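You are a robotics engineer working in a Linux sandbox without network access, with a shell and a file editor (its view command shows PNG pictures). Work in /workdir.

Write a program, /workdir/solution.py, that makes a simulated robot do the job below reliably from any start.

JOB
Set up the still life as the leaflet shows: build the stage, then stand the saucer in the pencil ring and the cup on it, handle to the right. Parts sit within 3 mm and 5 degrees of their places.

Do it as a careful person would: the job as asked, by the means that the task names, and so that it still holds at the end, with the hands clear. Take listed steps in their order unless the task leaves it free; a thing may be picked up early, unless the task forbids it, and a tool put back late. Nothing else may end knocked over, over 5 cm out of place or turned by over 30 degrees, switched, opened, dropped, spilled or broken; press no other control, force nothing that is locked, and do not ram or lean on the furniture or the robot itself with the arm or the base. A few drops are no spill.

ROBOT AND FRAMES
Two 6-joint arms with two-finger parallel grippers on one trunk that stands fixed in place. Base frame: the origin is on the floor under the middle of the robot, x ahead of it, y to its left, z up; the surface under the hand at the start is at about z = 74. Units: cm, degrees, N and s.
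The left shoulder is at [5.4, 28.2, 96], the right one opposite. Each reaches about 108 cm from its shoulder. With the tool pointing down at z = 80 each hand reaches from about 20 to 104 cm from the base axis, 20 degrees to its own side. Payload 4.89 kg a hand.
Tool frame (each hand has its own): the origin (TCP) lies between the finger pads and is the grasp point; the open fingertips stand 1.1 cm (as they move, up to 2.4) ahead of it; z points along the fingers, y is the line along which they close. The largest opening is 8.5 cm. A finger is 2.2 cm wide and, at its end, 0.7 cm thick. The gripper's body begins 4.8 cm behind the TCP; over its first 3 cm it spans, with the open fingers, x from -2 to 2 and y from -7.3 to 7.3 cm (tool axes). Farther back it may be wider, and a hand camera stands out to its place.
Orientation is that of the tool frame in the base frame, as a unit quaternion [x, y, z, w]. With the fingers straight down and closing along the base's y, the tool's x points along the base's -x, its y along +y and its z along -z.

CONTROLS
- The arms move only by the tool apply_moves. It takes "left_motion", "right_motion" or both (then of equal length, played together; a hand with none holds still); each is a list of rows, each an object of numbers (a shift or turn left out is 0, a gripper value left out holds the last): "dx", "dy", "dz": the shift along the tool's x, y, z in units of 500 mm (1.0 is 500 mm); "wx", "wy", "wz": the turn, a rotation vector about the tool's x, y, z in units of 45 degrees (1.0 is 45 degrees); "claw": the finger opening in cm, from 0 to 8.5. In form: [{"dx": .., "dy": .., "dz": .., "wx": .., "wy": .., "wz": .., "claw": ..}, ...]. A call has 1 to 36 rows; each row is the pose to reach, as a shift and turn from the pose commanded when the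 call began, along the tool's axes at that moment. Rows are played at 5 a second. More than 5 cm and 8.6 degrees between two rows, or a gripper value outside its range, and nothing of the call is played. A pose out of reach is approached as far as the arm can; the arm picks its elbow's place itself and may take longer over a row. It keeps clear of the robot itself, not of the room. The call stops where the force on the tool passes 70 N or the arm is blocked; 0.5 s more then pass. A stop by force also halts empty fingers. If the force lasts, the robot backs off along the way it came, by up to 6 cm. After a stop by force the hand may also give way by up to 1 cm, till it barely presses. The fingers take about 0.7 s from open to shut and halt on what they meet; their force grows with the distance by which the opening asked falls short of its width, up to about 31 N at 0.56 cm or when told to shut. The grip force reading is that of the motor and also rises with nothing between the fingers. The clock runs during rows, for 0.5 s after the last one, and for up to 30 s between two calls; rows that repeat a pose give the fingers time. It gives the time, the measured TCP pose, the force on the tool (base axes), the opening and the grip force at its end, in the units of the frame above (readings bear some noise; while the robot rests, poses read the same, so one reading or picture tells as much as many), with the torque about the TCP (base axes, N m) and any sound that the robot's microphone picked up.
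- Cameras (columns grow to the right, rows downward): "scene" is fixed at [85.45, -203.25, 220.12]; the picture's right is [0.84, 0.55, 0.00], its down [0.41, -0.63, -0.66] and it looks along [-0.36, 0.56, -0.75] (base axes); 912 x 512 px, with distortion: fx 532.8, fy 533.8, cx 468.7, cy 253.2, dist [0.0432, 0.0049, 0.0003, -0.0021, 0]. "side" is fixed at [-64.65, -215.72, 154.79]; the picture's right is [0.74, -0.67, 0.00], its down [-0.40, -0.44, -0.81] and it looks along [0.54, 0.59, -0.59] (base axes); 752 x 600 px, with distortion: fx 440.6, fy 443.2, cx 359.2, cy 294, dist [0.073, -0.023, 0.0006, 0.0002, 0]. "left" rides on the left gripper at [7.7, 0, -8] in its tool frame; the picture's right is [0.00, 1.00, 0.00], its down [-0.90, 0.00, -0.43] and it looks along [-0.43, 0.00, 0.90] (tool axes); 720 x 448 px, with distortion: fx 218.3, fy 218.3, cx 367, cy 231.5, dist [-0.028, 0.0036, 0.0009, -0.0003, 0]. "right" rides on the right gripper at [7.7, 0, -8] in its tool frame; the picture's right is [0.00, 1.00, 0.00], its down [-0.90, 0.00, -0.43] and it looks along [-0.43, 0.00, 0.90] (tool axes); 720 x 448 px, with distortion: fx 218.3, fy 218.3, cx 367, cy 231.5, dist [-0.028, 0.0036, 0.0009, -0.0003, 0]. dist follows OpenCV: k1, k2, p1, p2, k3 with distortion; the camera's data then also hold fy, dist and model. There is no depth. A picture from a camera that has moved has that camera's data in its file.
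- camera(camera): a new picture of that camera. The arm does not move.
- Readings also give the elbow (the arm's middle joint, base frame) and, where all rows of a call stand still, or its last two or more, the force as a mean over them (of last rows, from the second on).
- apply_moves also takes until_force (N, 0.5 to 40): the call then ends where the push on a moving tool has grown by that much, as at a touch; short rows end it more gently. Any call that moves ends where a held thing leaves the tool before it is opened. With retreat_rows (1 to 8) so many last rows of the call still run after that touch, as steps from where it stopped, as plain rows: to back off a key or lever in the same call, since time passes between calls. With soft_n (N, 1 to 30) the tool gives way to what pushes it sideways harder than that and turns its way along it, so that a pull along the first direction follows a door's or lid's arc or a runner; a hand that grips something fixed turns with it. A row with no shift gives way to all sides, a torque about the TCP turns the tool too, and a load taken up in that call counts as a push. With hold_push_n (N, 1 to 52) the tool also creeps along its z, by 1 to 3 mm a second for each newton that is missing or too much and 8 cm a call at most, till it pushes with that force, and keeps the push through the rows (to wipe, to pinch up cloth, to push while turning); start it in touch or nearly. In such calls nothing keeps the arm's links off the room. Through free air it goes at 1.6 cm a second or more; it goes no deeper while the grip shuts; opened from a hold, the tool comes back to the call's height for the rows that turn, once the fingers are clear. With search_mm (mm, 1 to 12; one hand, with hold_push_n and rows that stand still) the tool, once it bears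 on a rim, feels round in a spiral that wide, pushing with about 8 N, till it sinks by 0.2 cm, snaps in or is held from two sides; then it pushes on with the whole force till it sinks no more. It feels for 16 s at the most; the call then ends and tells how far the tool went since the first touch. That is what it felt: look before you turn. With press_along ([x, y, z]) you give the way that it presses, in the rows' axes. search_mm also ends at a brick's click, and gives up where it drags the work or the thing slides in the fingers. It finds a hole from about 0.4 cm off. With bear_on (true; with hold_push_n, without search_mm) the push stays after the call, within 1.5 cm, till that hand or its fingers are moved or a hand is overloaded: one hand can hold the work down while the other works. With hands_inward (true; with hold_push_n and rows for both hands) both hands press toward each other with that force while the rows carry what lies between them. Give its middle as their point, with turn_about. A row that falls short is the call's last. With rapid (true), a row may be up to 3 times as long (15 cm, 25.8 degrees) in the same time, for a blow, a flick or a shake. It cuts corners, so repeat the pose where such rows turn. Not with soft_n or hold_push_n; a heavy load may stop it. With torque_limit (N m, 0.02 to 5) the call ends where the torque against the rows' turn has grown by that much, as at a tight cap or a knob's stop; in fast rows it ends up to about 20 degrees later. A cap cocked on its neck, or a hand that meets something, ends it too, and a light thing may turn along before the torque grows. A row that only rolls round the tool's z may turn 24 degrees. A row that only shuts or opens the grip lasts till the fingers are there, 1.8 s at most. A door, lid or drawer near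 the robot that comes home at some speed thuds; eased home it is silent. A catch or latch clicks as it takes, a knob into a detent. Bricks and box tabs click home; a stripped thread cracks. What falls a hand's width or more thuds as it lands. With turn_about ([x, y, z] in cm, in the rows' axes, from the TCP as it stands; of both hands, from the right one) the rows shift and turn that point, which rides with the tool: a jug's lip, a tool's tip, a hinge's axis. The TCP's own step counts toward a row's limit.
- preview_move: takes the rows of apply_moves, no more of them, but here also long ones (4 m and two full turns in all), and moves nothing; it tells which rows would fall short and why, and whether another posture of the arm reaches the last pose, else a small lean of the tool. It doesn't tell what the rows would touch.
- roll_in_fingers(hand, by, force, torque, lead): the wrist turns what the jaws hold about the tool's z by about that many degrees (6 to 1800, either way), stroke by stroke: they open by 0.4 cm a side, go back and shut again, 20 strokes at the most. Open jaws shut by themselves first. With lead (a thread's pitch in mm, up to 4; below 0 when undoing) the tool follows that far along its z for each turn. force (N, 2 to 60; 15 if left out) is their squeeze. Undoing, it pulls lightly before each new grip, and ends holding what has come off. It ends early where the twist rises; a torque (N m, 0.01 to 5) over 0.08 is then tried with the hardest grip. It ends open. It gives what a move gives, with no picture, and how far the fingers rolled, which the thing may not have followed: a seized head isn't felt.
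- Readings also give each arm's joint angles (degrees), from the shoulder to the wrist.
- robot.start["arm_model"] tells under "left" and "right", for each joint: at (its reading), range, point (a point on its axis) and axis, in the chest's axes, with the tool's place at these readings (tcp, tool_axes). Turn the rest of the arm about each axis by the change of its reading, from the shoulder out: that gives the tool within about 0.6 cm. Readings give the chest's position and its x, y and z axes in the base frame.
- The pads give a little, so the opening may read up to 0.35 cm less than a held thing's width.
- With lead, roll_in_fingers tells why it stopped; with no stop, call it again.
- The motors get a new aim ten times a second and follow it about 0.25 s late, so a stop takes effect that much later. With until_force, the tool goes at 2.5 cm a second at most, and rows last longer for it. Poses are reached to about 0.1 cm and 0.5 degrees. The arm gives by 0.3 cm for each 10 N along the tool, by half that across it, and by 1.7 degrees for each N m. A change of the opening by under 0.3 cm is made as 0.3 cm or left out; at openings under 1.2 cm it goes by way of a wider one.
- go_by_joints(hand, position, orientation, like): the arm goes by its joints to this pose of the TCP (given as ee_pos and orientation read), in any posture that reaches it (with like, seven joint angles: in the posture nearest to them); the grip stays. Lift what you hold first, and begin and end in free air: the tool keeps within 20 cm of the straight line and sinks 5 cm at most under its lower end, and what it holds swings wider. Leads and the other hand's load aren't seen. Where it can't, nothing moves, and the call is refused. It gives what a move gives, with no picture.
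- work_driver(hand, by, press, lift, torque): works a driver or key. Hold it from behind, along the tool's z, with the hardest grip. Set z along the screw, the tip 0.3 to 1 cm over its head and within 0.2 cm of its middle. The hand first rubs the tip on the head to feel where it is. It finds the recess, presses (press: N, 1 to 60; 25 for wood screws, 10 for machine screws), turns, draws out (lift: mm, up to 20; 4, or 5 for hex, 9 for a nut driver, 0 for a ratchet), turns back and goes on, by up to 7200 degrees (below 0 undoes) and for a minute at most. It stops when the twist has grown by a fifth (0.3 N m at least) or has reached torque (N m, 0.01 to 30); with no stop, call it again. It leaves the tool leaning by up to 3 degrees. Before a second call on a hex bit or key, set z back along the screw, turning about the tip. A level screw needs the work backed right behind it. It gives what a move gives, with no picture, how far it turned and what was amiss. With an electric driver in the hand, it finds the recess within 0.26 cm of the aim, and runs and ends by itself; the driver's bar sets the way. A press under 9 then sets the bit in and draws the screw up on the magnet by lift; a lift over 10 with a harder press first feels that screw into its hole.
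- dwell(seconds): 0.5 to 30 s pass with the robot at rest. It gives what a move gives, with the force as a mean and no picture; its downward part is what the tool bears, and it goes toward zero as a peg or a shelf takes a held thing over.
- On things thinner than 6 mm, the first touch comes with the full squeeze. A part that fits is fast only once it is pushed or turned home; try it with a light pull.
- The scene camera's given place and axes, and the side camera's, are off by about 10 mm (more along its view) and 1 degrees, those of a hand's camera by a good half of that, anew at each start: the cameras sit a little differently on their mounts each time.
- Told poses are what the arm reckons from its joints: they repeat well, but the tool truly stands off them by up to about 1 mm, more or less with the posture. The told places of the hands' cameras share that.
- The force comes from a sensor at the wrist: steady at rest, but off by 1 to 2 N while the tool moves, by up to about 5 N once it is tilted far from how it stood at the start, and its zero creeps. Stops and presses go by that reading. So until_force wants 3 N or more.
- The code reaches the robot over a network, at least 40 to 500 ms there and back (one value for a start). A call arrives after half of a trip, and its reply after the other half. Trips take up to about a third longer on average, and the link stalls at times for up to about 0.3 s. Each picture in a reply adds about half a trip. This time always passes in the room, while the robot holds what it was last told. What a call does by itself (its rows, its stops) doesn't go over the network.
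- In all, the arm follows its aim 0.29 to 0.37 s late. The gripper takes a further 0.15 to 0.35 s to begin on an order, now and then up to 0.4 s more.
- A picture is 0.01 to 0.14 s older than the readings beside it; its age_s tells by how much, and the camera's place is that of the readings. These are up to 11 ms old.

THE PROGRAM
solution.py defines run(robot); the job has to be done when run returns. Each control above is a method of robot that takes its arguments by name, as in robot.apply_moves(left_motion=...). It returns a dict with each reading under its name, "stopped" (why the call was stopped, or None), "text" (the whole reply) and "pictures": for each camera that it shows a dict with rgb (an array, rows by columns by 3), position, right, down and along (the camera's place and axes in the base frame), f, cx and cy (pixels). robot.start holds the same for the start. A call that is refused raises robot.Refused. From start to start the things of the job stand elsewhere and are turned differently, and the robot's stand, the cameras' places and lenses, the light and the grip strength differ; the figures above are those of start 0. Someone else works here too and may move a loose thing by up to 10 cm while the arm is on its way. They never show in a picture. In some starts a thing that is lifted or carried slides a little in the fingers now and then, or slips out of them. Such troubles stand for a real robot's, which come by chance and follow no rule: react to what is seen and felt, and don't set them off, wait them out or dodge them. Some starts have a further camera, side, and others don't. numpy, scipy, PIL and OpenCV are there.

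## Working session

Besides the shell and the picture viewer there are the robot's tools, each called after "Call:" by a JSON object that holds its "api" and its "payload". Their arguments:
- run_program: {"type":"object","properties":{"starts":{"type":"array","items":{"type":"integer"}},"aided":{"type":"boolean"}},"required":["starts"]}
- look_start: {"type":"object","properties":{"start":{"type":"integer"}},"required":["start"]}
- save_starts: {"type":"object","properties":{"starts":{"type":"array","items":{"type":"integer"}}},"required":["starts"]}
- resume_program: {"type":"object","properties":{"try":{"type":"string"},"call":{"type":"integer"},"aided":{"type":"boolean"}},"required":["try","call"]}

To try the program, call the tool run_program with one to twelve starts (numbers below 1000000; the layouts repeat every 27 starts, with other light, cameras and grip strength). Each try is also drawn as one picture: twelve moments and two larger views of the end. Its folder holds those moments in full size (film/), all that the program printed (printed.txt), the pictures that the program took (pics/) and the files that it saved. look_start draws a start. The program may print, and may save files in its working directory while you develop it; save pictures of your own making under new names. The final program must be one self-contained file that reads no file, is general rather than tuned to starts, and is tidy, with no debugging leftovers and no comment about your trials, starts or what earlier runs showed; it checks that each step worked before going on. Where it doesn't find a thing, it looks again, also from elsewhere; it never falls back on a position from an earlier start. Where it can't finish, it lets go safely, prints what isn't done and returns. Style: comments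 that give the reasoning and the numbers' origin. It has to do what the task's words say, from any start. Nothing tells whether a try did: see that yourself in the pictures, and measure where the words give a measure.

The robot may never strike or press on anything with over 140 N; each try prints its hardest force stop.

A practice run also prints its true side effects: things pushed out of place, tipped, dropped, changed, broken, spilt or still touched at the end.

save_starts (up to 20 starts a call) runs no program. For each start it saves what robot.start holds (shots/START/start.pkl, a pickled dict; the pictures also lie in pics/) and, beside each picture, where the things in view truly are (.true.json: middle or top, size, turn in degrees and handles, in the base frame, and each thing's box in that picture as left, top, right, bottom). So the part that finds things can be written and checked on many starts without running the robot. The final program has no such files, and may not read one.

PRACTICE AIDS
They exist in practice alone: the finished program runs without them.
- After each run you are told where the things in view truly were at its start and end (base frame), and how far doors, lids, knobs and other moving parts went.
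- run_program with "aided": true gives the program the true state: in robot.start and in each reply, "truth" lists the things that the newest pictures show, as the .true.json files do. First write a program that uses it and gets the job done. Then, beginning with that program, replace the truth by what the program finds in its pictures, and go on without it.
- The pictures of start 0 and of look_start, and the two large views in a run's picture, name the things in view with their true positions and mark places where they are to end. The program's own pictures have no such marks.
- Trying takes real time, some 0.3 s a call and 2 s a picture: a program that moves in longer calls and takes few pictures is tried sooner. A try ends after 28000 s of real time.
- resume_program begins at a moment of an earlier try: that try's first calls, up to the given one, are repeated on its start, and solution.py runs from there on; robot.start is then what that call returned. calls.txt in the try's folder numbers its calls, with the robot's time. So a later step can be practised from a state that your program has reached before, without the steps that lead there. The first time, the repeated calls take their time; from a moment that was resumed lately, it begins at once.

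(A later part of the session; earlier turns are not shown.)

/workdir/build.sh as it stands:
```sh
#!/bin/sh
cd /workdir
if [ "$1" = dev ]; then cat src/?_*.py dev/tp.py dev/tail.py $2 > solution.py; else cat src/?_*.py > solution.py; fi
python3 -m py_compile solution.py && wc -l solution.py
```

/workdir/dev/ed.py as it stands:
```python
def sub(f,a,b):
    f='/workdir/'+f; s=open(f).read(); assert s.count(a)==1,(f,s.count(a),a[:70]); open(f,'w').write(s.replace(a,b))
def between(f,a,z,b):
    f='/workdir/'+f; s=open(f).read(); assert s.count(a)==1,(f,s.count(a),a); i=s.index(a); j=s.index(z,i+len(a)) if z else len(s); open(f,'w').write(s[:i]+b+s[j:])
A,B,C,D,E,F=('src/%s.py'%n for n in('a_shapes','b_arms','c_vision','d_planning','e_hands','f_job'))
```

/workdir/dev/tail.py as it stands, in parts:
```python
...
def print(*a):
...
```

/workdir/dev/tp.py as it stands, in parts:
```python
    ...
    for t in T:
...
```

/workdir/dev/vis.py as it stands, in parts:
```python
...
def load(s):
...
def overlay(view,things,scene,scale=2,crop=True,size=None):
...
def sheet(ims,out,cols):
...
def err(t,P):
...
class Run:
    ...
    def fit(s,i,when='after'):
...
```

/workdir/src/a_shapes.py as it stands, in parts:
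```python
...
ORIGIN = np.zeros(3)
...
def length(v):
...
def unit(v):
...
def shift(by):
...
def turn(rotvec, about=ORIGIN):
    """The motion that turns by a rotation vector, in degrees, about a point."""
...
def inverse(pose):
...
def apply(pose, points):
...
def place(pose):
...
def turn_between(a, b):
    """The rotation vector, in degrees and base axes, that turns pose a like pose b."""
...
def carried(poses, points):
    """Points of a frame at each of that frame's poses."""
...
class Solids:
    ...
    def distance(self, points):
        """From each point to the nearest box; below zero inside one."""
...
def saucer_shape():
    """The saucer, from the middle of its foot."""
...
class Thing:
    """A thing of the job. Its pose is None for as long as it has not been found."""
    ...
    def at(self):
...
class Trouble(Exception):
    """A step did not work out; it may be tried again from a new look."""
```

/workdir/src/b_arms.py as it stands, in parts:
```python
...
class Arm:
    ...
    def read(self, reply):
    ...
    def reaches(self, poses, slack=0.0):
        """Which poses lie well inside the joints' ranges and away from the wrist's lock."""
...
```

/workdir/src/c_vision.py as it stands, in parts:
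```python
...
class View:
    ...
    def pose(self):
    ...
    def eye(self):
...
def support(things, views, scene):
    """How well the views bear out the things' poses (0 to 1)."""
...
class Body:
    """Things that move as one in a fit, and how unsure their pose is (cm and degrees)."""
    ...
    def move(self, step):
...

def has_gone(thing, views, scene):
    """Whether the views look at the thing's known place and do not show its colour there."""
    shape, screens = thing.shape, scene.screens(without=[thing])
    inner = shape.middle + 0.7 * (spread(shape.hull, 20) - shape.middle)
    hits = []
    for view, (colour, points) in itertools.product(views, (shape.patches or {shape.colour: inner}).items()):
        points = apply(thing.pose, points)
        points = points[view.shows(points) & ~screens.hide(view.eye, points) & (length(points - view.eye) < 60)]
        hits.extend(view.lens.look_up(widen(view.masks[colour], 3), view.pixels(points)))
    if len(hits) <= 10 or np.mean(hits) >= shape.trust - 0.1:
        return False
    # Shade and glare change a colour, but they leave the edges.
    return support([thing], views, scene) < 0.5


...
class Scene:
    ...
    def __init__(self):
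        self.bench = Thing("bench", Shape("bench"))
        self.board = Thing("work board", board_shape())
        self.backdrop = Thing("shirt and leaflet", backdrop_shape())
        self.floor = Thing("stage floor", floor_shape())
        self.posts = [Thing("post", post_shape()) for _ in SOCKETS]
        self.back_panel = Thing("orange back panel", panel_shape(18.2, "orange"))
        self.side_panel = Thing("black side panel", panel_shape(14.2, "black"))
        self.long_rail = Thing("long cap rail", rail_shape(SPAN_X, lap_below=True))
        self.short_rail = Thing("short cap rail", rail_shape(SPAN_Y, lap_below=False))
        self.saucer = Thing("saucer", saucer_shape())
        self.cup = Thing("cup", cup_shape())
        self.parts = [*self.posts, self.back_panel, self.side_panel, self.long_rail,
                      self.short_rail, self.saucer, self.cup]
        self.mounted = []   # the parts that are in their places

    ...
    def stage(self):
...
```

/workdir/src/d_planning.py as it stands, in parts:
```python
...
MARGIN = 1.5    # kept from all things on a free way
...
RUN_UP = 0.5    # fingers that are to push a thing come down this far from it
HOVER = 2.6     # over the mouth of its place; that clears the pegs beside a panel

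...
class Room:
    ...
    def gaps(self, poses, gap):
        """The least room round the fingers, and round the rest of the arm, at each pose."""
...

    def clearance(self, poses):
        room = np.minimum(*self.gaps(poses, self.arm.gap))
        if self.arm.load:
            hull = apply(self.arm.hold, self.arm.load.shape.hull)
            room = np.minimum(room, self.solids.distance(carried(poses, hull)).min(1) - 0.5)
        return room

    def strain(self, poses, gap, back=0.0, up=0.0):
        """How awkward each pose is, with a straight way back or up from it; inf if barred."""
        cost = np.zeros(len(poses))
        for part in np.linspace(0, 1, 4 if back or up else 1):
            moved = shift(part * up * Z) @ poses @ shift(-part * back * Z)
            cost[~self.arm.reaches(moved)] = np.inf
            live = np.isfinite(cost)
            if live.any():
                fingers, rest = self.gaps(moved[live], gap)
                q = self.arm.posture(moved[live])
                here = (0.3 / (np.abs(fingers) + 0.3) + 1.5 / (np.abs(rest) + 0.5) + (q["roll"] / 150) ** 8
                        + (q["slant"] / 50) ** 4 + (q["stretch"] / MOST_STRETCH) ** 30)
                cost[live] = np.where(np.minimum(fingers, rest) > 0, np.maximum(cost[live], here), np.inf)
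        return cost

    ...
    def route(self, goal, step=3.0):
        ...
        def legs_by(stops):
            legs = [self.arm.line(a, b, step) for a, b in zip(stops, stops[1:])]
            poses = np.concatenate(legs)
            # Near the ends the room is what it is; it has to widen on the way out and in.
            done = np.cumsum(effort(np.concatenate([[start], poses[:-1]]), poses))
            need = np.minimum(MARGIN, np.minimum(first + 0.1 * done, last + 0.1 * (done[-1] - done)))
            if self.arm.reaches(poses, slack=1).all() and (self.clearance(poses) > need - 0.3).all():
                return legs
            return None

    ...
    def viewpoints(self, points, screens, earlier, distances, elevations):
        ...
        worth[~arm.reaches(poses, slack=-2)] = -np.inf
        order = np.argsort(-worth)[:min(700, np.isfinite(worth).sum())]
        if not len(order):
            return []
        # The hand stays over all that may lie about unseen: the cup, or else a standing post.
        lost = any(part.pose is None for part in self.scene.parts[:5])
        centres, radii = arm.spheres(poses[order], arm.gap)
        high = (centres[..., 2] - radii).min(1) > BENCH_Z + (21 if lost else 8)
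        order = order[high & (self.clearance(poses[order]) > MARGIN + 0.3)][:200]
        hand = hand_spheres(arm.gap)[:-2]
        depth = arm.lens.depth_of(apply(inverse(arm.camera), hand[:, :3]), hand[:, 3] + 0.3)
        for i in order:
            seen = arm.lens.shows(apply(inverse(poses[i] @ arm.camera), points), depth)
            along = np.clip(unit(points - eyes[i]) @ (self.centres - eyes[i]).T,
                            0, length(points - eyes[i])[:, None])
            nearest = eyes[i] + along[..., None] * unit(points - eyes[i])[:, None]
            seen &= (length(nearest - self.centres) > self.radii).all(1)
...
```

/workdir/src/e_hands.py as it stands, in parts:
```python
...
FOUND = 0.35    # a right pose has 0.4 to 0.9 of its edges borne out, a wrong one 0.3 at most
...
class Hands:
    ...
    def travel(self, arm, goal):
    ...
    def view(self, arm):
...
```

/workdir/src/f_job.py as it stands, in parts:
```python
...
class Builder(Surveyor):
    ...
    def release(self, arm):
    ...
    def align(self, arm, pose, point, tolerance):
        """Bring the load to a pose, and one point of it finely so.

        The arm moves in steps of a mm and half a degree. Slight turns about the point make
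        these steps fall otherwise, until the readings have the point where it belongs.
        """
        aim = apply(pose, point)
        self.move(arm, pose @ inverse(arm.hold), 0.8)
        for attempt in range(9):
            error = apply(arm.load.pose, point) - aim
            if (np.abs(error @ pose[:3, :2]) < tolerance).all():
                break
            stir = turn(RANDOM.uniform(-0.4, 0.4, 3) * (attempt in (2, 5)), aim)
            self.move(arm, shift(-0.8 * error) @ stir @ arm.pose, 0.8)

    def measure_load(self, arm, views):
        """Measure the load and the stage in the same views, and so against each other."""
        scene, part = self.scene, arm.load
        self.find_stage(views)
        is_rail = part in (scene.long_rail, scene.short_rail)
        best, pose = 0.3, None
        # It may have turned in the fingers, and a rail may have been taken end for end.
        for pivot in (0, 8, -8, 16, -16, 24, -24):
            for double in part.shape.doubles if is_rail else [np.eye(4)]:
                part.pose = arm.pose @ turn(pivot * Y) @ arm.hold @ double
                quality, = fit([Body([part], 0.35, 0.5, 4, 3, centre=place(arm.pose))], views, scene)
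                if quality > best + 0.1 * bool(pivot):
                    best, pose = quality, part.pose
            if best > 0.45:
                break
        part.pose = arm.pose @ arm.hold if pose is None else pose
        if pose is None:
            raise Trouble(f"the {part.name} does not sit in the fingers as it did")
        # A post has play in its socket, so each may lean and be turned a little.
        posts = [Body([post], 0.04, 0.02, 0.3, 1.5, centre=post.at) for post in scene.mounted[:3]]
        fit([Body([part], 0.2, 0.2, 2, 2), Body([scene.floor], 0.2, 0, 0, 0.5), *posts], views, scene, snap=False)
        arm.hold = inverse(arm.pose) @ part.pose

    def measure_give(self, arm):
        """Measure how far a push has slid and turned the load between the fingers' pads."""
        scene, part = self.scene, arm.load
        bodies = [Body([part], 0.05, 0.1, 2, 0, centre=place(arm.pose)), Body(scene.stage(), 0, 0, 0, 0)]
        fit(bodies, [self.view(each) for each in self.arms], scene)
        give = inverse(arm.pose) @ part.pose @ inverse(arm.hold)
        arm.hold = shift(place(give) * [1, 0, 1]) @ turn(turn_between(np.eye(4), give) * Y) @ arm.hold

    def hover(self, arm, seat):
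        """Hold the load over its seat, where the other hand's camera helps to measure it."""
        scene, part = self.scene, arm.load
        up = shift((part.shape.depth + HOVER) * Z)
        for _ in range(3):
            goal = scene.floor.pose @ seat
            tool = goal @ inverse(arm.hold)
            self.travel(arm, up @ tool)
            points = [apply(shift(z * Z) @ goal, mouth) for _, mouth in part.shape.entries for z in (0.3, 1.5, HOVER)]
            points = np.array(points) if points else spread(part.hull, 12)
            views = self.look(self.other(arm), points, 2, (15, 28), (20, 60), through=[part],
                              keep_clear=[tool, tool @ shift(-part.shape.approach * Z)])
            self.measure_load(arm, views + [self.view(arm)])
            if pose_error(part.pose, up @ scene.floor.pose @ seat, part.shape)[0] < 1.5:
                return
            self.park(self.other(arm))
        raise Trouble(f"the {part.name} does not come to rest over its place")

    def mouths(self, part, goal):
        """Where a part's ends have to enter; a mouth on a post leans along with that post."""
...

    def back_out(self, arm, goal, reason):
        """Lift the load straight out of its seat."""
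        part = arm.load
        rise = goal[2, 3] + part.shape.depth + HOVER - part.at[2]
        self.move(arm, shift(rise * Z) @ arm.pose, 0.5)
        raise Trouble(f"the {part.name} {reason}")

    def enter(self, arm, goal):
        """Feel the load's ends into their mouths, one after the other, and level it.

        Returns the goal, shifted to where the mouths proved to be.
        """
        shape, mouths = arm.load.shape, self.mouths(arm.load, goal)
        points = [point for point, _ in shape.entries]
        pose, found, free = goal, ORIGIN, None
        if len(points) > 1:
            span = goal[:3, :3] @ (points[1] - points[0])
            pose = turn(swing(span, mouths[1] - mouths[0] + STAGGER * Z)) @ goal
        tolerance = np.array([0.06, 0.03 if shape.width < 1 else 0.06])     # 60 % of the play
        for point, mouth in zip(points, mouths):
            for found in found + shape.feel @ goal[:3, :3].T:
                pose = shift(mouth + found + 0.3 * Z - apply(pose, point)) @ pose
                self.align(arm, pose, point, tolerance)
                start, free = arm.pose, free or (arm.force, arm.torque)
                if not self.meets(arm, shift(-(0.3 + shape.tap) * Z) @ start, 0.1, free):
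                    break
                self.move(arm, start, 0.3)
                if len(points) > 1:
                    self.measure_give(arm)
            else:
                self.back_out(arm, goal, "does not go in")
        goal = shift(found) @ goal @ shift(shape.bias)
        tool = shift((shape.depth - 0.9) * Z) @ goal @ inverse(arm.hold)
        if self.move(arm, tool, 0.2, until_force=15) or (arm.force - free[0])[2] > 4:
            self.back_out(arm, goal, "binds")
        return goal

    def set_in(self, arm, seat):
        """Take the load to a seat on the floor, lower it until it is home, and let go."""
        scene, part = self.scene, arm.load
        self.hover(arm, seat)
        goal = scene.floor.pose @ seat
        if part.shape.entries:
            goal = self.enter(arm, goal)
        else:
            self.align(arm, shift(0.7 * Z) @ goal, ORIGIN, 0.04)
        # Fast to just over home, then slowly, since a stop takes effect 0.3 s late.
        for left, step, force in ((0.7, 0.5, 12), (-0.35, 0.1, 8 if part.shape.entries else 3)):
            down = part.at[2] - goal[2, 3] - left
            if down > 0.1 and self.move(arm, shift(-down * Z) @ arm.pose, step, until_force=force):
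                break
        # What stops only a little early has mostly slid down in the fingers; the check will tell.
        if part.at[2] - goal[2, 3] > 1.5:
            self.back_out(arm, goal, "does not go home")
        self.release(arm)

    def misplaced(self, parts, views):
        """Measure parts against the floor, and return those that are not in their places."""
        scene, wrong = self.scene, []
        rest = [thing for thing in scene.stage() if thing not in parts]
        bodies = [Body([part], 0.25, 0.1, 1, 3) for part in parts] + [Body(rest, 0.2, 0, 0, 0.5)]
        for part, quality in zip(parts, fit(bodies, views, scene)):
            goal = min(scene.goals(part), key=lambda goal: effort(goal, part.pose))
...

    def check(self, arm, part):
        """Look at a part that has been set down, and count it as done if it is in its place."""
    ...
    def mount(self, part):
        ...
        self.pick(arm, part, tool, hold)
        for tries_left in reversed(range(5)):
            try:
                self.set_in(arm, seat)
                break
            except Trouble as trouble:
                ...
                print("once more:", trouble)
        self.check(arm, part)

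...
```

View /tmp/v/a.png

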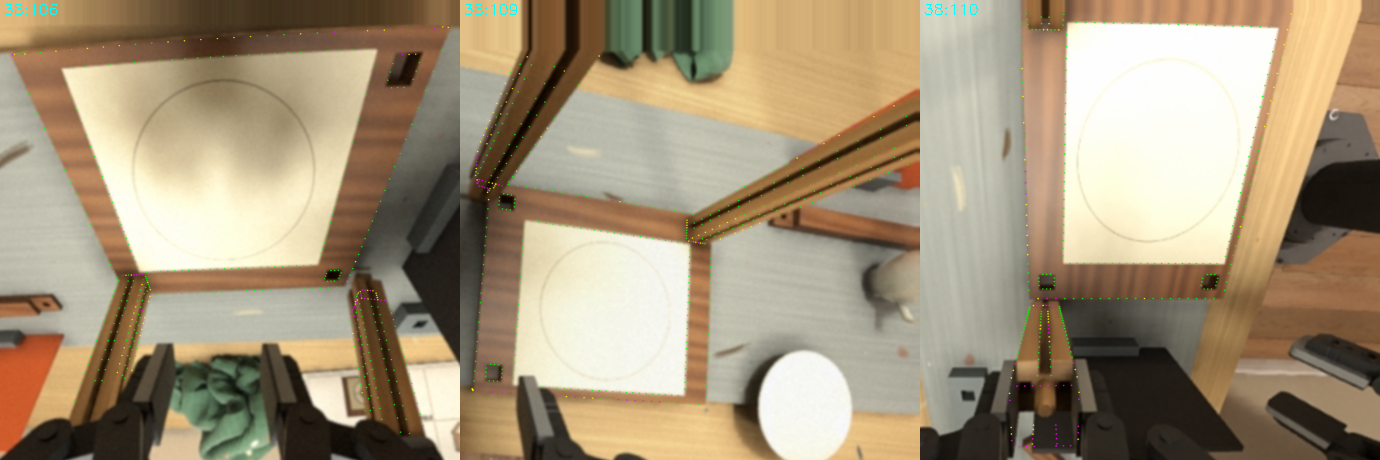

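```bash
cd /workdir && nproc && cat > /tmp/e2.py <<'E'
exec(open('/workdir/dev/ed.py').read())
sub(C,"def has_gone(thing",'''def seek_load(arm, views, scene):
    """Find a held part, set its pose and tell how well that is borne out.

    It can slide down between the fingers' pads by some cm, and turn between them.
    """
    part, tool = arm.load, arm.pose

    def fitted(pose, doubt=1.0):
        part.pose = pose
        body = Body([part], *doubt * np.array([0.35, 0.5, 4, 3]), centre=place(tool))
        return fit([body], views, scene)[0] - toll(part.pose), part.pose

    def toll(pose):
        """Other things being equal, it sits as it did."""
        told = apply(tool @ arm.hold, part.shape.middle)
        return 0.01 * length(apply(pose, part.shape.middle) - told)

    def borne_out(pose):
        part.pose = pose
        return support([part], views, scene) - toll(pose)

    def best(results):
        return max(results, key=lambda result: result[0])

    down = unit(-tool[2, :3] * [1, 0, 1])
    result = best(fitted(tool @ shift(slide * down) @ turn(pivot * Y) @ arm.hold)
                  for slide in (0, 1.3, 2.6) for pivot in (0, 9, -9, 18, -18))
    # Long edges fit anywhere along their length, so only the ends tell how far it has slid.
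    for axis in (Z, X):
        poses = [result[1] @ shift(by * axis) for by in np.arange(-2.5, 2.5, 0.1)]
        result = best([result, fitted(max(poses, key=borne_out), 0.4)])
    if part in scene.rails:     # which may have been taken end for end
        result = best(fitted(result[1] @ double, 0.4) for double in part.shape.doubles)
    quality, part.pose = result
    return quality


def has_gone(thing''')
sub(C,"""        self.saucer = Thing("saucer", saucer_shape())""","""        self.rails = [self.long_rail, self.short_rail]
        self.saucer = Thing("saucer", saucer_shape())""")
sub(C,"""[*self.posts, self.back_panel, self.side_panel, self.long_rail,
                      self.short_rail, self.saucer, self.cup]""","[*self.posts, self.back_panel, self.side_panel, *self.rails, self.saucer, self.cup]")
between(F,"        is_rail = part in","        # A post has play",'''        if seek_load(arm, views, scene) < 0.3:
            part.pose = arm.pose @ arm.hold
            raise Trouble(f"the {part.name} does not sit in the fingers as it did")
''')
E
python3 /tmp/e2.py; cat > dev/reload.py <<'E'
import os; os.environ['OMP_NUM_THREADS']=os.environ['OPENBLAS_NUM_THREADS']='1'
exec(open('/workdir/dev/vis.py').read()); cv2.setNumThreads(1)
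from multiprocessing import Pool
def one(d):
    R=Run(os.path.basename(d)); o=[]; rng=np.random.default_rng(len(d)+int(d.split('start')[1]))
    for i,F in enumerate(R.L['fits']):
        if any(a['load'] for a in F['after']['arms'].values()) and len(F['bodies'])>1 and F['bodies'][1][0]==['floor']:
            V,T,F=R.fit(i); k=F['bodies'][0][0][0]; arm=[a for a in R.arms.values() if a.load][0]; ref=arm.load.pose; h=inverse(arm.pose)@ref
            for big in (0,1):
                down=unit(-arm.pose[2,:3]*[1,0,1]); mx=dict(long=.8,shor=.8,sauc=1,cup=2).get(k[:4],3)
                M=shift(big*(rng.uniform(.3,1)*mx*down+rng.normal()*.4*np.cross(Y,down)))@turn(big*rng.uniform(-15,15)*Y)
                arm.hold=inverse(M)@h; arm.load.pose=arm.pose@arm.hold; t=time.process_time()
                q=seek_load(arm,V,R.sc); e=err(arm.load,ref)
                o.append((os.path.basename(d),i,k,big,q,length(e[:3]),e,time.process_time()-t))
    return o
with Pool(4) as p: O=sum(p.map(one,sorted(sum((glob.glob('/workdir/runs/'+a+'*') for a in sys.argv[1:]),[]))),[])
for o in O:
    if o[5]>.2: print(*o[:4],round(o[4],2),o[6].round(1))
print(len(O),'bad',sum(o[5]>.2 for o in O),'cpu',np.mean([o[7] for o in O]))
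for k in('post','oran','blac','long','shor','sauc','cup'): print(k,np.percentile([o[4] for o in O if o[2][:4]==k],[0,10,50]),end='; ')
E
timeout 570 python3 dev/reload.py 014_start1 015_start17
```

```text
2
015_start17 38 post1 0 0.63 [-0.   0.5 -2.4  0.   0.1  0.1]
015_start17 38 post1 1 0.6 [-0.   0.5 -2.4  0.   0.1  0. ]
015_start17 41 post1 0 0.68 [-0.   0.  -2.1 -0.1 -0.   0.1]
015_start17 41 post1 1 0.66 [-0.   0.  -2.1 -0.1  0.   0.1]
015_start17 44 post1 0 0.66 [-0.1  0.  -1.2  0.1  0.1  0.1]
015_start17 44 post1 1 0.64 [-0.1  0.  -1.1  0.1  0.1  0. ]
114 bad 6 cpu 1.1999590827192983
post [0.54 0.62 0.67]; oran [0.58 0.59 0.66]; blac [0.7  0.71 0.76]; long [0.63 0.63 0.66]; shor [0.68 0.68 0.74]; sauc [0.53 0.53 0.57]; cup [0.47 0.47 0.51]; 
```

```bash
cd /workdir && cat > /tmp/e3.py <<'E'
exec(open('/workdir/dev/ed.py').read())
sub(D,"HOVER = 2.6 ","SAG = 3.0       # how far a load may slide down in the fingers and still be held\nHOVER = 2.6 ")
between(D,"    def clearance(self","    def strain",'''    def clearance(self, poses):
        """The least room at each pose: round arm and load, and round the load if it has slid."""
        room = np.minimum(*self.gaps(poses, self.arm.gap))
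        if not self.arm.load:
            return np.c_[room, room]
        hull = carried(poses, apply(self.arm.hold, self.arm.load.shape.hull))
        held, slid = self.solids.distance([hull, hull - SAG * Z]).min(2)
        return np.c_[np.minimum(room, held - 0.5), slid + 1.0]

''')
sub(D,"poses[:-1]]), poses))\n","poses[:-1]]), poses))[:, None]\n")
sub(D,"(self.clearance(poses[order]) > MARGIN + 0.3)]","(self.clearance(poses[order]).min(1) > MARGIN + 0.3)]")
sub(F,"""        self.move(arm, pose @ inverse(arm.hold), 0.8)
""","""        if self.move(arm, pose @ inverse(arm.hold), 0.5, until_force=12):
            raise Trouble(f"the {arm.load.name} touches something too early")
""")
between(F,"    def measure_give","            points = [apply(shift(z",'''    def measure_give(self, arm):
        """Measure how far the load has slid and turned between the pads since it was measured."""
        scene, part, views = self.scene, arm.load, [self.view(each) for each in self.arms]
        if seek_load(arm, views, scene) > FOUND:
            body = Body([part], 0.1, 0.1, 1, 1, centre=place(arm.pose))
            fit([body, Body(scene.stage(), 0, 0, 0, 0)], views, scene, snap=False)
            give = inverse(arm.pose) @ part.pose @ inverse(arm.hold)
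            give = shift(place(give) * [1, 0, 1]) @ turn(turn_between(np.eye(4), give) * Y)
            arm.hold = give @ arm.hold
        part.pose = arm.pose @ arm.hold

    def bring(self, arm, tool):
        """Carry the load to a tool pose, and come down on it with care, in case it has slid."""
        over = [shift(height * Z) @ tool for height in (SAG, SAG / 2, 0)]
        self.travel(arm, next((pose for pose in over if arm.reaches(pose)[0]), tool))
        if self.move(arm, tool, 0.5, until_force=5):
            self.move(arm, shift(1.5 * Z) @ arm.pose, 0.5)

    def hover(self, arm, seat):
        """Hold the load over its seat, where the other hand's camera helps to measure it."""
        scene, part = self.scene, arm.load
        up = shift((part.shape.depth + HOVER) * Z)
        for _ in range(3):
            goal = scene.floor.pose @ seat
            tool = goal @ inverse(arm.hold)
            self.bring(arm, up @ tool)
''')
between(F,"    def back_out","    def enter","")
sub(F,"""                if len(points) > 1:
                    self.measure_give(arm)
            else:
                self.back_out(arm, goal, "does not go in")
""","""                self.measure_give(arm)
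            else:
                raise Trouble(f"the {arm.load.name} does not go in")
""")
sub(F,"""self.back_out(arm, goal, "binds")""","""raise Trouble(f"the {arm.load.name} binds")""")
between(F,"    def set_in(self","    def misplaced",'''    def lower(self, arm, goal):
        """Lower the load until it is home."""
        part = arm.load
        if part.shape.entries:
            goal = self.enter(arm, goal)
        else:
            self.align(arm, shift(0.7 * Z) @ goal, ORIGIN, 0.04)
        # Fast to just over home, then slowly, since a stop takes effect 0.3 s late.
        for left, step, force in ((0.7, 0.5, 12), (-0.35, 0.1, 8 if part.shape.entries else 3)):
            down = part.at[2] - goal[2, 3] - left
            if down > 0.1 and self.move(arm, shift(-down * Z) @ arm.pose, step, until_force=force):
                break
        # What stops only a little early has mostly slid down in the fingers; the check will tell.
        if part.at[2] - goal[2, 3] > 1.5:
            raise Trouble(f"the {part.name} does not go home")

    def set_in(self, arm, seat):
        """Take the load to a seat on the floor and let go; after trouble, lift it and try anew."""
        part = arm.load
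        for tries_left in reversed(range(5)):
            hovering = None
            try:
                self.hover(arm, seat)
                hovering = arm.pose
                self.lower(arm, self.scene.floor.pose @ seat)
                break
            except Trouble as trouble:
                if hovering is not None:
                    self.move(arm, shift((place(hovering) - place(arm.pose)) * Z) @ arm.pose, 0.5)
                if not (tries_left and arm.load is part):
                    raise
                print("once more:", trouble)
        self.release(arm)

''')
between(F,"        for tries_left in reversed(range(5)):\n            try:\n                self.set_in","        self.check(arm, part)","        self.set_in(arm, seat)\n")
E
python3 /tmp/e3.py && ./build.sh dev
```

```text
2260 solution.py
```

Call:
{"api": "run_program", "payload": {"starts": [22,24,25,26,44,45,47,50,71,98]}}

```text
start 22: the program ran to its end; ended at 844 s after 360 calls; force stops 0; side effects: none; picture: runs/016_start22/film.png
truly, at the start (base frame, cm): stage floor middle [83.6, 4.8, 76.2], turned -126.0 degrees; grooved post middle [93.8, 39.6, 84.9], turned -93.0 degrees; grooved post middle [93.5, 32.6, 84.9], turned -93.0 degrees; grooved post middle [93.1, 25.6, 84.9], turned -93.0 degrees; orange back panel middle [93.1, -30.5, 82.6], turned -93.0 degrees; black side panel middle [77.9, 21.1, 82.6], turned -3.0 degrees; long cap rail middle [87.7, -34.9, 75.9], turned -85.0 degrees; short cap rail middle [79.4, 38.3, 75.9], turned -101.0 degrees; small saucer middle [77.3, -19.4, 76.2], turned -98.0 degrees; small coffee cup middle [72.1, -37.6, 77.8], turned -128.0 degrees
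truly, at the end (base frame, cm): stage floor middle [75.9, 3.2, 76.2], turned -94.0 degrees; grooved post middle [83.0, -7.1, 84.9], turned -94.0 degrees; grooved post middle [68.7, 13.5, 84.9], turned -94.0 degrees; grooved post middle [84.3, 12.5, 84.9], turned -94.0 degrees; orange back panel middle [83.7, 2.7, 84.6], turned -94.0 degrees; black side panel middle [76.4, 13.0, 84.6], turned -4.0 degrees; long cap rail middle [83.6, 2.8, 92.9], turned -94.0 degrees; short cap rail middle [76.5, 13.0, 92.9], turned -94.0 degrees; small saucer middle [74.7, 2.8, 78.2], turned -96.0 degrees; small coffee cup middle [74.7, 1.7, 80.2], turned -94.0 degrees
[360] the still life is set up
calls 360 pics 93 cpu 54

start 24: the program ran to its end; ended at 1112 s after 418 calls; force stops 0; side effects: none; picture: runs/016_start24/film.png
truly, at the start (base frame, cm): stage floor middle [73.1, 5.0, 76.2], turned 71.0 degrees; grooved post middle [92.0, 40.0, 84.9], turned -90.0 degrees; grooved post middle [92.0, 33.0, 84.9], turned -90.0 degrees; grooved post middle [92.0, 26.0, 84.9], turned -90.0 degrees; orange back panel middle [94.7, -30.0, 82.6], turned -90.0 degrees; black side panel middle [77.0, 20.7, 82.6], turned 0.0 degrees; long cap rail middle [86.1, -30.5, 75.9], turned 87.0 degrees; short cap rail middle [97.4, 29.6, 75.9], turned -12.0 degrees; small saucer middle [75.0, -21.5, 76.2], turned -90.0 degrees; small coffee cup middle [71.1, -42.2, 77.8], turned -124.0 degrees
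truly, at the end (base frame, cm): stage floor middle [76.0, 1.1, 76.2], turned -92.0 degrees; grooved post middle [68.6, 11.2, 84.9], turned -92.0 degrees; grooved post middle [84.2, 10.7, 84.9], turned -92.0 degrees; grooved post middle [83.5, -9.0, 84.9], turned 88.0 degrees; orange back panel middle [83.8, 0.8, 84.6], turned -92.0 degrees; black side panel middle [76.3, 10.9, 84.6], turned -2.0 degrees; long cap rail middle [83.8, 0.8, 92.9], turned -92.0 degrees; short cap rail middle [76.4, 10.9, 92.9], turned -92.0 degrees; small saucer middle [74.8, 0.6, 78.2], turned -83.0 degrees; small coffee cup middle [74.8, -0.6, 80.2], turned -92.0 degrees
[123] trouble: the post has slipped out of the fingers
[254] trouble: the long cap rail has slipped out of the fingers
[418] the still life is set up
calls 418 pics 111 cpu 66

start 25: the program ran to its end; ended at 940 s after 354 calls; force stops 0; side effects: none; picture: runs/016_start25/film.png
truly, at the start (base frame, cm): stage floor middle [77.4, 0.8, 76.2], turned 171.0 degrees; grooved post middle [89.5, 38.8, 84.9], turned -89.0 degrees; grooved post middle [89.6, 31.8, 84.9], turned -89.0 degrees; grooved post middle [89.8, 24.8, 84.9], turned -89.0 degrees; orange back panel middle [93.9, -31.1, 82.6], turned -89.0 degrees; black side panel middle [74.9, 19.2, 82.6], turned 1.0 degrees; long cap rail middle [85.6, -27.3, 75.9], turned 75.0 degrees; short cap rail middle [76.9, 40.8, 75.9], turned -45.0 degrees; small saucer middle [68.0, -23.0, 76.2], turned -14.0 degrees; small coffee cup middle [73.2, -42.7, 77.8], turned -19.0 degrees
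truly, at the end (base frame, cm): stage floor middle [76.0, 0.0, 76.2], turned -88.0 degrees; grooved post middle [84.1, -9.6, 84.9], turned -89.0 degrees; grooved post middle [83.5, 10.0, 84.9], turned -89.0 degrees; grooved post middle [67.9, 9.6, 84.9], turned 1.0 degrees; orange back panel middle [83.8, 0.2, 84.6], turned -88.0 degrees; black side panel middle [75.7, 9.8, 84.6], turned 2.0 degrees; long cap rail middle [83.8, 0.2, 92.9], turned -89.0 degrees; short cap rail middle [75.7, 9.9, 92.9], turned -88.0 degrees; small saucer middle [74.8, -0.6, 78.2], turned -14.0 degrees; small coffee cup middle [74.8, -1.7, 80.2], turned -89.0 degrees
[250] trouble: the short cap rail has slipped out of the fingers
[354] the still life is set up
calls 354 pics 99 cpu 58

start 26: the program ran to its end; ended at 829 s after 351 calls; force stops 0; side effects: none; picture: runs/016_start26/film.png
truly, at the start (base frame, cm): stage floor middle [77.9, 1.4, 76.2], turned 122.0 degrees; grooved post middle [89.6, 39.3, 84.9], turned -87.0 degrees; grooved post middle [89.9, 32.3, 84.9], turned -87.0 degrees; grooved post middle [90.3, 25.3, 84.9], turned -87.0 degrees; orange back panel middle [95.9, -30.5, 82.6], turned -87.0 degrees; black side panel middle [75.6, 19.3, 82.6], turned 3.0 degrees; long cap rail middle [88.6, -29.9, 75.9], turned -87.0 degrees; short cap rail middle [71.4, 31.5, 75.9], turned 37.0 degrees; small saucer middle [75.7, -23.0, 76.2], turned -87.0 degrees; small coffee cup middle [78.3, -35.3, 77.8], turned -143.0 degrees
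truly, at the end (base frame, cm): stage floor middle [75.7, -1.2, 76.2], turned -86.0 degrees; grooved post middle [67.3, 8.1, 84.9], turned -87.0 degrees; grooved post middle [82.9, 9.1, 84.9], turned -86.0 degrees; grooved post middle [84.1, -10.5, 84.9], turned 94.0 degrees; orange back panel middle [83.5, -0.8, 84.6], turned -86.0 degrees; black side panel middle [75.1, 8.6, 84.6], turned 4.0 degrees; long cap rail middle [83.5, -0.7, 92.9], turned -86.0 degrees; short cap rail middle [75.0, 8.7, 92.9], turned -86.0 degrees; small saucer middle [74.4, -1.7, 78.2], turned -91.0 degrees; small coffee cup middle [74.7, -2.9, 80.2], turned -87.0 degrees
[351] the still life is set up
calls 351 pics 94 cpu 56

start 44: the program ran to its end; ended at 1071 s after 388 calls; force stops 0; side effects: none; picture: runs/016_start44/film.png
truly, at the start (base frame, cm): stage floor middle [84.2, 2.8, 76.2], turned 140.0 degrees; grooved post middle [89.0, 38.9, 84.9], turned -87.0 degrees; grooved post middle [89.3, 31.9, 84.9], turned -87.0 degrees; grooved post middle [89.7, 25.0, 84.9], turned -87.0 degrees; orange back panel middle [94.9, -30.9, 82.6], turned -87.0 degrees; black side panel middle [74.9, 19.0, 82.6], turned 3.0 degrees; long cap rail middle [87.6, -30.2, 75.9], turned -87.0 degrees; short cap rail middle [77.1, 39.7, 75.9], turned 38.0 degrees; small saucer middle [66.0, -23.1, 76.2], turned -68.0 degrees; small coffee cup middle [80.7, -35.2, 77.8], turned 174.0 degrees
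truly, at the end (base frame, cm): stage floor middle [74.8, 1.1, 76.2], turned -87.0 degrees; grooved post middle [66.6, 10.5, 84.9], turned -87.0 degrees; grooved post middle [82.1, 11.2, 84.9], turned -88.0 degrees; grooved post middle [83.0, -8.4, 84.9], turned 3.0 degrees; orange back panel middle [82.5, 1.4, 84.6], turned -87.0 degrees; black side panel middle [74.4, 10.9, 84.6], turned 3.0 degrees; long cap rail middle [82.6, 1.4, 92.9], turned -88.0 degrees; short cap rail middle [74.3, 10.9, 92.9], turned -88.0 degrees; small saucer middle [73.6, 0.5, 78.2], turned -67.0 degrees; small coffee cup middle [73.6, -0.7, 80.2], turned -90.0 degrees
[124] trouble: the post has slipped out of the fingers
[388] the still life is set up
calls 388 pics 108 cpu 65

start 45: the program ran to its end; ended at 797 s after 341 calls; force stops 0; side effects: none; picture: runs/016_start45/film.png
truly, at the start (base frame, cm): stage floor middle [78.8, 6.8, 76.2], turned 179.0 degrees; grooved post middle [92.1, 38.2, 84.9], turned -92.0 degrees; grooved post middle [91.8, 31.2, 84.9], turned -92.0 degrees; grooved post middle [91.6, 24.2, 84.9], turned -92.0 degrees; orange back panel middle [92.4, -31.8, 82.6], turned -92.0 degrees; black side panel middle [76.4, 19.5, 82.6], turned -2.0 degrees; long cap rail middle [85.2, -35.5, 75.9], turned -111.0 degrees; short cap rail middle [75.4, 33.2, 75.9], turned 153.0 degrees; small saucer middle [69.8, -19.5, 76.2], turned 138.0 degrees; small coffee cup middle [72.2, -37.7, 77.8], turned 4.0 degrees
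truly, at the end (base frame, cm): stage floor middle [75.3, 2.7, 76.2], turned -92.0 degrees; grooved post middle [82.8, -7.3, 84.9], turned -93.0 degrees; grooved post middle [83.5, 12.2, 84.9], turned -92.0 degrees; grooved post middle [67.9, 12.8, 84.9], turned -2.0 degrees; orange back panel middle [83.2, 2.5, 84.6], turned -92.0 degrees; black side panel middle [75.7, 12.6, 84.6], turned -2.0 degrees; long cap rail middle [83.1, 2.4, 92.9], turned -92.0 degrees; short cap rail middle [75.7, 12.6, 92.9], turned -92.0 degrees; small saucer middle [74.2, 2.2, 78.2], turned 135.0 degrees; small coffee cup middle [74.0, 1.1, 80.2], turned -93.0 degrees
[341] the still life is set up
calls 341 pics 93 cpu 54

start 47: the program ran to its end; ended at 1048 s after 351 calls; force stops 0; side effects: none; picture: runs/016_start47/film.png
truly, at the start (base frame, cm): stage floor middle [84.5, -0.4, 76.2], turned 179.0 degrees; grooved post middle [89.4, 35.5, 84.9], turned -89.0 degrees; grooved post middle [89.5, 28.5, 84.9], turned -89.0 degrees; grooved post middle [89.6, 21.5, 84.9], turned -89.0 degrees; orange back panel middle [93.2, -34.4, 82.6], turned -89.0 degrees; black side panel middle [74.7, 16.0, 82.6], turned 1.0 degrees; long cap rail middle [86.0, -33.5, 75.9], turned -89.0 degrees; short cap rail middle [78.9, 34.4, 75.9], turned 21.0 degrees; small saucer middle [73.3, -26.2, 76.2], turned -89.0 degrees; small coffee cup middle [74.5, -42.1, 77.8], turned 118.0 degrees
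truly, at the end (base frame, cm): stage floor middle [76.4, -4.1, 76.2], turned -89.0 degrees; grooved post middle [68.4, 5.6, 84.9], turned -89.0 degrees; grooved post middle [84.0, 5.8, 84.9], turned -89.0 degrees; grooved post middle [84.3, -13.8, 84.9], turned 1.0 degrees; orange back panel middle [84.2, -4.0, 84.6], turned -89.0 degrees; black side panel middle [76.3, 5.7, 84.6], turned 1.0 degrees; long cap rail middle [89.4, -29.7, 76.4], turned -97.0 degrees; short cap rail middle [78.9, 34.4, 75.9], turned 21.0 degrees; small saucer middle [73.3, -26.2, 76.2], turned -89.0 degrees; small coffee cup middle [74.5, -42.1, 77.8], turned 118.0 degrees
[284] trouble: the long cap rail lies where the fingers cannot take it
[301] restage long cap rail
[301] nudge long cap rail
[301] trouble: the long cap rail lies where the fingers cannot take it
[317] restage long cap rail
[317] nudge long cap rail
[317] trouble: the long cap rail lies where the fingers cannot take it
[333] restage long cap rail
[333] nudge long cap rail
[333] trouble: the long cap rail lies where the fingers cannot take it
[350] restage long cap rail
[350] nudge long cap rail
[350] trouble: the long cap rail lies where the fingers cannot take it
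[351] not in place: long cap rail, short cap rail, saucer, cup
calls 351 pics 108 cpu 86

start 50: the program ran to its end; ended at 768 s after 292 calls; force stops 0; side effects: none; picture: runs/016_start50/film.png
truly, at the start (base frame, cm): stage floor middle [73.0, 3.6, 76.2], turned -85.0 degrees; grooved post middle [91.7, 39.6, 84.9], turned -92.0 degrees; grooved post middle [91.6, 32.6, 84.9], turned -92.0 degrees; grooved post middle [91.4, 25.6, 84.9], turned -92.0 degrees; orange back panel middle [92.6, -30.5, 82.6], turned -92.0 degrees; black side panel middle [76.2, 20.7, 82.6], turned -2.0 degrees; long cap rail middle [85.4, -29.3, 75.9], turned -92.0 degrees; short cap rail middle [82.1, 34.1, 75.9], turned -179.0 degrees; small saucer middle [72.7, -18.4, 76.2], turned 1.0 degrees; small coffee cup middle [72.3, -39.9, 77.8], turned -39.0 degrees; still life work board middle [80.7, 0.8, 75.7], turned -92.0 degrees
truly, at the end (base frame, cm): stage floor middle [75.2, 3.4, 76.2], turned -92.0 degrees; grooved post middle [82.7, -6.6, 84.9], turned -91.0 degrees; grooved post middle [67.7, 13.4, 84.9], turned -91.0 degrees; grooved post middle [83.2, 13.0, 84.9], turned -92.0 degrees; orange back panel middle [81.9, -30.7, 77.1], turned -93.0 degrees; black side panel middle [76.0, 20.7, 82.6], turned -1.0 degrees; long cap rail middle [85.3, -29.2, 75.9], turned -91.0 degrees; short cap rail middle [81.8, 34.2, 75.9], turned -179.0 degrees; small saucer middle [72.6, -18.4, 76.2], turned -1.0 degrees; small coffee cup middle [72.3, -39.9, 77.8], turned -38.0 degrees
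[226] trouble: the orange back panel lies where the fingers cannot take it
[242] restage orange back panel
[242] nudge orange back panel
[242] trouble: the orange back panel lies where the fingers cannot take it
[259] restage orange back panel
[259] nudge orange back panel
[259] trouble: the orange back panel lies where the fingers cannot take it
[275] restage orange back panel
[275] nudge orange back panel
[275] trouble: the orange back panel lies where the fingers cannot take it
[291] restage orange back panel
[291] nudge orange back panel
[291] trouble: the orange back panel lies where the fingers cannot take it
[292] not in place: orange back panel, black side panel, long cap rail, short cap rail, saucer, cup
calls 292 pics 98 cpu 67

start 71: the program ran to its end; ended at 973 s after 380 calls; force stops 0; side effects: none; picture: runs/016_start71/film.png
truly, at the start (base frame, cm): stage floor middle [84.2, 2.8, 76.2], turned 140.0 degrees; grooved post middle [89.0, 38.9, 84.9], turned -87.0 degrees; grooved post middle [89.3, 31.9, 84.9], turned -87.0 degrees; grooved post middle [89.7, 25.0, 84.9], turned -87.0 degrees; orange back panel middle [94.9, -30.9, 82.6], turned -87.0 degrees; black side panel middle [74.9, 19.0, 82.6], turned 3.0 degrees; long cap rail middle [87.6, -30.2, 75.9], turned -87.0 degrees; short cap rail middle [77.1, 39.7, 75.9], turned 38.0 degrees; small saucer middle [66.0, -23.1, 76.2], turned -68.0 degrees; small coffee cup middle [80.7, -35.2, 77.8], turned 174.0 degrees; still life work board middle [80.8, -0.5, 75.7], turned -87.0 degrees
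truly, at the end (base frame, cm): stage floor middle [74.9, -1.0, 76.2], turned -86.0 degrees; grooved post middle [66.5, 8.2, 84.9], turned -85.0 degrees; grooved post middle [82.1, 9.3, 84.9], turned -86.0 degrees; grooved post middle [83.4, -10.2, 84.9], turned 4.0 degrees; orange back panel middle [82.7, -0.5, 84.6], turned -86.0 degrees; black side panel middle [74.3, 8.8, 84.6], turned 4.0 degrees; long cap rail middle [82.7, -0.4, 92.9], turned -86.0 degrees; short cap rail middle [72.5, 25.6, 75.9], turned 141.0 degrees; small saucer middle [66.0, -23.1, 76.2], turned -68.0 degrees; small coffee cup middle [80.7, -35.2, 77.8], turned 174.0 degrees
[312] trouble: the short cap rail lies where the fingers cannot take it
[329] restage short cap rail
[329] nudge short cap rail
[329] trouble: the short cap rail lies where the fingers cannot take it
[345] restage short cap rail
[345] nudge short cap rail
[345] trouble: the short cap rail lies where the fingers cannot take it
[362] restage short cap rail
[362] nudge short cap rail
[362] trouble: the short cap rail lies where the fingers cannot take it
[379] restage short cap rail
[379] nudge short cap rail
[379] trouble: the short cap rail lies where the fingers cannot take it
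[380] not in place: short cap rail, saucer, cup
calls 380 pics 117 cpu 92

start 98: the program ran to its end; ended at 838 s after 337 calls; force stops 0; side effects: none; picture: runs/016_start98/film.png
truly, at the start (base frame, cm): stage floor middle [84.2, 2.8, 76.2], turned 140.0 degrees; grooved post middle [89.0, 38.9, 84.9], turned -87.0 degrees; grooved post middle [89.3, 31.9, 84.9], turned -87.0 degrees; grooved post middle [89.7, 25.0, 84.9], turned -87.0 degrees; orange back panel middle [94.9, -30.9, 82.6], turned -87.0 degrees; black side panel middle [74.9, 19.0, 82.6], turned 3.0 degrees; long cap rail middle [87.6, -30.2, 75.9], turned -87.0 degrees; short cap rail middle [77.1, 39.7, 75.9], turned 38.0 degrees; small saucer middle [66.0, -23.1, 76.2], turned -68.0 degrees; small coffee cup middle [80.7, -35.2, 77.8], turned 174.0 degrees; still life work board middle [80.8, -0.5, 75.7], turned -87.0 degrees
truly, at the end (base frame, cm): stage floor middle [74.0, 0.1, 76.2], turned -85.0 degrees; grooved post middle [65.5, 9.2, 84.9], turned -86.0 degrees; grooved post middle [81.0, 10.5, 84.9], turned -85.0 degrees; grooved post middle [82.6, -9.0, 84.9], turned 4.0 degrees; orange back panel middle [81.8, 0.7, 84.6], turned -85.0 degrees; black side panel middle [73.3, 9.8, 84.6], turned 5.0 degrees; long cap rail middle [81.9, 0.7, 92.9], turned -85.0 degrees; short cap rail middle [73.2, 9.9, 92.9], turned -85.0 degrees; small saucer middle [72.8, -0.5, 78.2], turned -64.0 degrees; small coffee cup middle [73.0, -1.6, 80.2], turned -86.0 degrees
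[337] the still life is set up
calls 337 pics 91 cpu 54
```

```bash
cd /workdir && for s in 47 50 71; do grep -h "PRINT\|=== mount" runs/016_start$s/dev.txt | grep -v "from its place" | awk '/trouble|once/{f++} f<2' | tail -3; grep -h "trouble" runs/016_start$s/dev.txt | head -2; done; grep -h -B1 "left the tool" runs/01[1-6]*/dev.txt | grep -v "^--" | cut -c1-130 | sed 's/F \[.*gap/gap/'
```

```text
[243 662] === mount long cap rail
[251 687] PRINT restage long cap rail
[251 687] PRINT nudge long cap rail
[234 634] PRINT trouble: the long cap rail has slipped out of the fingers
[251 687] PRINT trouble: the long cap rail lies where the fingers cannot take it
[108 267] === mount post
[136 339] === mount post
[163 407] === mount orange back panel
[53 129] PRINT trouble: the post has slipped out of the fingers
[177 448] PRINT trouble: the orange back panel has slipped out of the fingers
[270 625] === mount short cap rail
[278 646] PRINT restage short cap rail
[278 646] PRINT nudge short cap rail
[261 600] PRINT trouble: the short cap rail has slipped out of the fingers
[278 646] PRINT trouble: the short cap rail lies where the fingers cannot take it
[231 514]    r 9 {'until_force': 30} [ 87.51 -29.63  81.65] gap 2.41 
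[232 516]    r 22  [ 87.25 -24.18  88.48] gap 0.0 stopped in row 4 (right hand): the held thing
[122 297]    l 9 {'until_force': 30} [90.45 41.44 94.15] gap 2.4 
[123 301]    l 25  [65.17 24.39 98.06] gap 0.0 stopped in row 16 (left hand): the held th
[245 533]    l 9 {'until_force': 30} [89.12 38.89 94.11] gap 2.4 
[246 536]    l 24  [70.82 25.49 99.58] gap 0.0 stopped in row 10 (left hand): the held thing
[122 338]    l 9 {'until_force': 30} [91.95 39.97 94.15] gap 2.4 
[123 343]    l 28  [ 63.49  16.78 102.52] gap 0.0 stopped in row 22 (left hand): the held
[253 683]    r 9 {'until_force': 30} [ 86.16 -29.94  81.65] gap 2.4 
[254 686]    r 30  [ 87.01 -27.42  90.73] gap 0.0 stopped in row 5 (right hand): the held
[249 648]    l 9 {'until_force': 30} [76.96 40.84 81.32] gap 2.4 
[250 651]    l 18  [76.29 22.68 93.56] gap 0.0 stopped in row 9 (left hand): the held thi
[123 347]    l 9 {'until_force': 30} [89.03 38.78 94.13] gap 2.4 
[124 350]    l 24  [ 66.17  19.23 107.84] gap 0.0 stopped in row 14 (left hand): the held th
[233 631]    r 9 {'until_force': 30} [ 85.96 -34.13  81.72] gap 2.4 
[234 634]    r 21  [ 93.08 -29.6   91.14] gap 0.0 stopped in row 7 (right hand): the held
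[52 128]    l 9 {'until_force': 30} [91.33 25.53 94.17] gap 2.42 
[53 129]    l 13  [88.11 19.97 97.72] gap 0.0 stopped in row 4 (left hand): the held thin
[176 445]    r 9 {'until_force': 30} [ 92.86 -30.73  92.75] gap 0.39 
[177 448]    r 28  [ 88.33 -27.77 104.45] gap 0.0 stopped in row 8 (right hand): the held th
[260 596]    l 9 {'until_force': 30} [77.09 39.64 81.45] gap 2.4 
[261 600]    l 23  [74.41 19.13 98.  ] gap 0.0 stopped in row 16 (left hand): the held thing
```

```bash
cd /workdir && for s in 47 50 71; do grep -h "seek#" runs/016_start$s/dev.txt | tail -1; done; cat dev/show.py; cat > /tmp/m.py <<'E'
exec(open('/workdir/dev/vis.py').read())
ims=[]
for s in (47,50,71):
    R=Run(f'016_start{s}'); i=max(i for i,F in enumerate(R.L['fits']) if F['bodies'][0][1] is None)
    V,T,F=R.fit(i); print(s,i,T[0].pose[:3]); ims+=[overlay(v,T,R.sc,3,True,400) for v in V[:3]]
sheet(ims,'/tmp/v/a.png',3)
E
python3 /tmp/m.py
```

```text
[350 1034] seek#152 long cap rail [345, 347, 350] 0.75 
[291 763] seek#119 orange back panel [287, 289, 291] 0.67 
[379 963] seek#179 short cap rail [374, 376, 379] 0.69 
# show.py run size full|crop fit...
exec(open('/workdir/dev/vis.py').read())
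R=Run(sys.argv[1]); size=int(sys.argv[2]); crop=sys.argv[3]=='crop'; ims=[]
for i in sys.argv[4:]:
    if i[0]=='v': V=[R.view(int(i[1:]))]; th=[]
    else: V,th,F=R.fit(int(i))
    for v in V:
        im=overlay(v,th,R.sc,3,crop,size if crop else None)
        if not crop or im.shape[:2]!=(size,size): im=cv2.resize(im,(size,size if crop else size*448//720),interpolation=cv2.INTER_AREA)
        cv2.putText(im,f'{i}:{v.call}',(3,14),0,.5,(255,255,0)); ims.append(im)
sheet(ims,'/tmp/v/a.png',min(len(ims),1440//size))
47 152 [[ -0.12  -0.    -0.99  90.11]
 [ -0.99  -0.     0.12 -29.88]
 [ -0.     1.    -0.    76.5 ]]
50 119 [[ -0.05   0.07  -1.    89.29]
 [ -1.    -0.     0.05 -31.03]
 [  0.     1.     0.07  76.62]]
71 179 [[-0.64 -0.77  0.01 72.64]
 [-0.77  0.64 -0.   25.62]
 [-0.   -0.01 -1.   76.78]]
```

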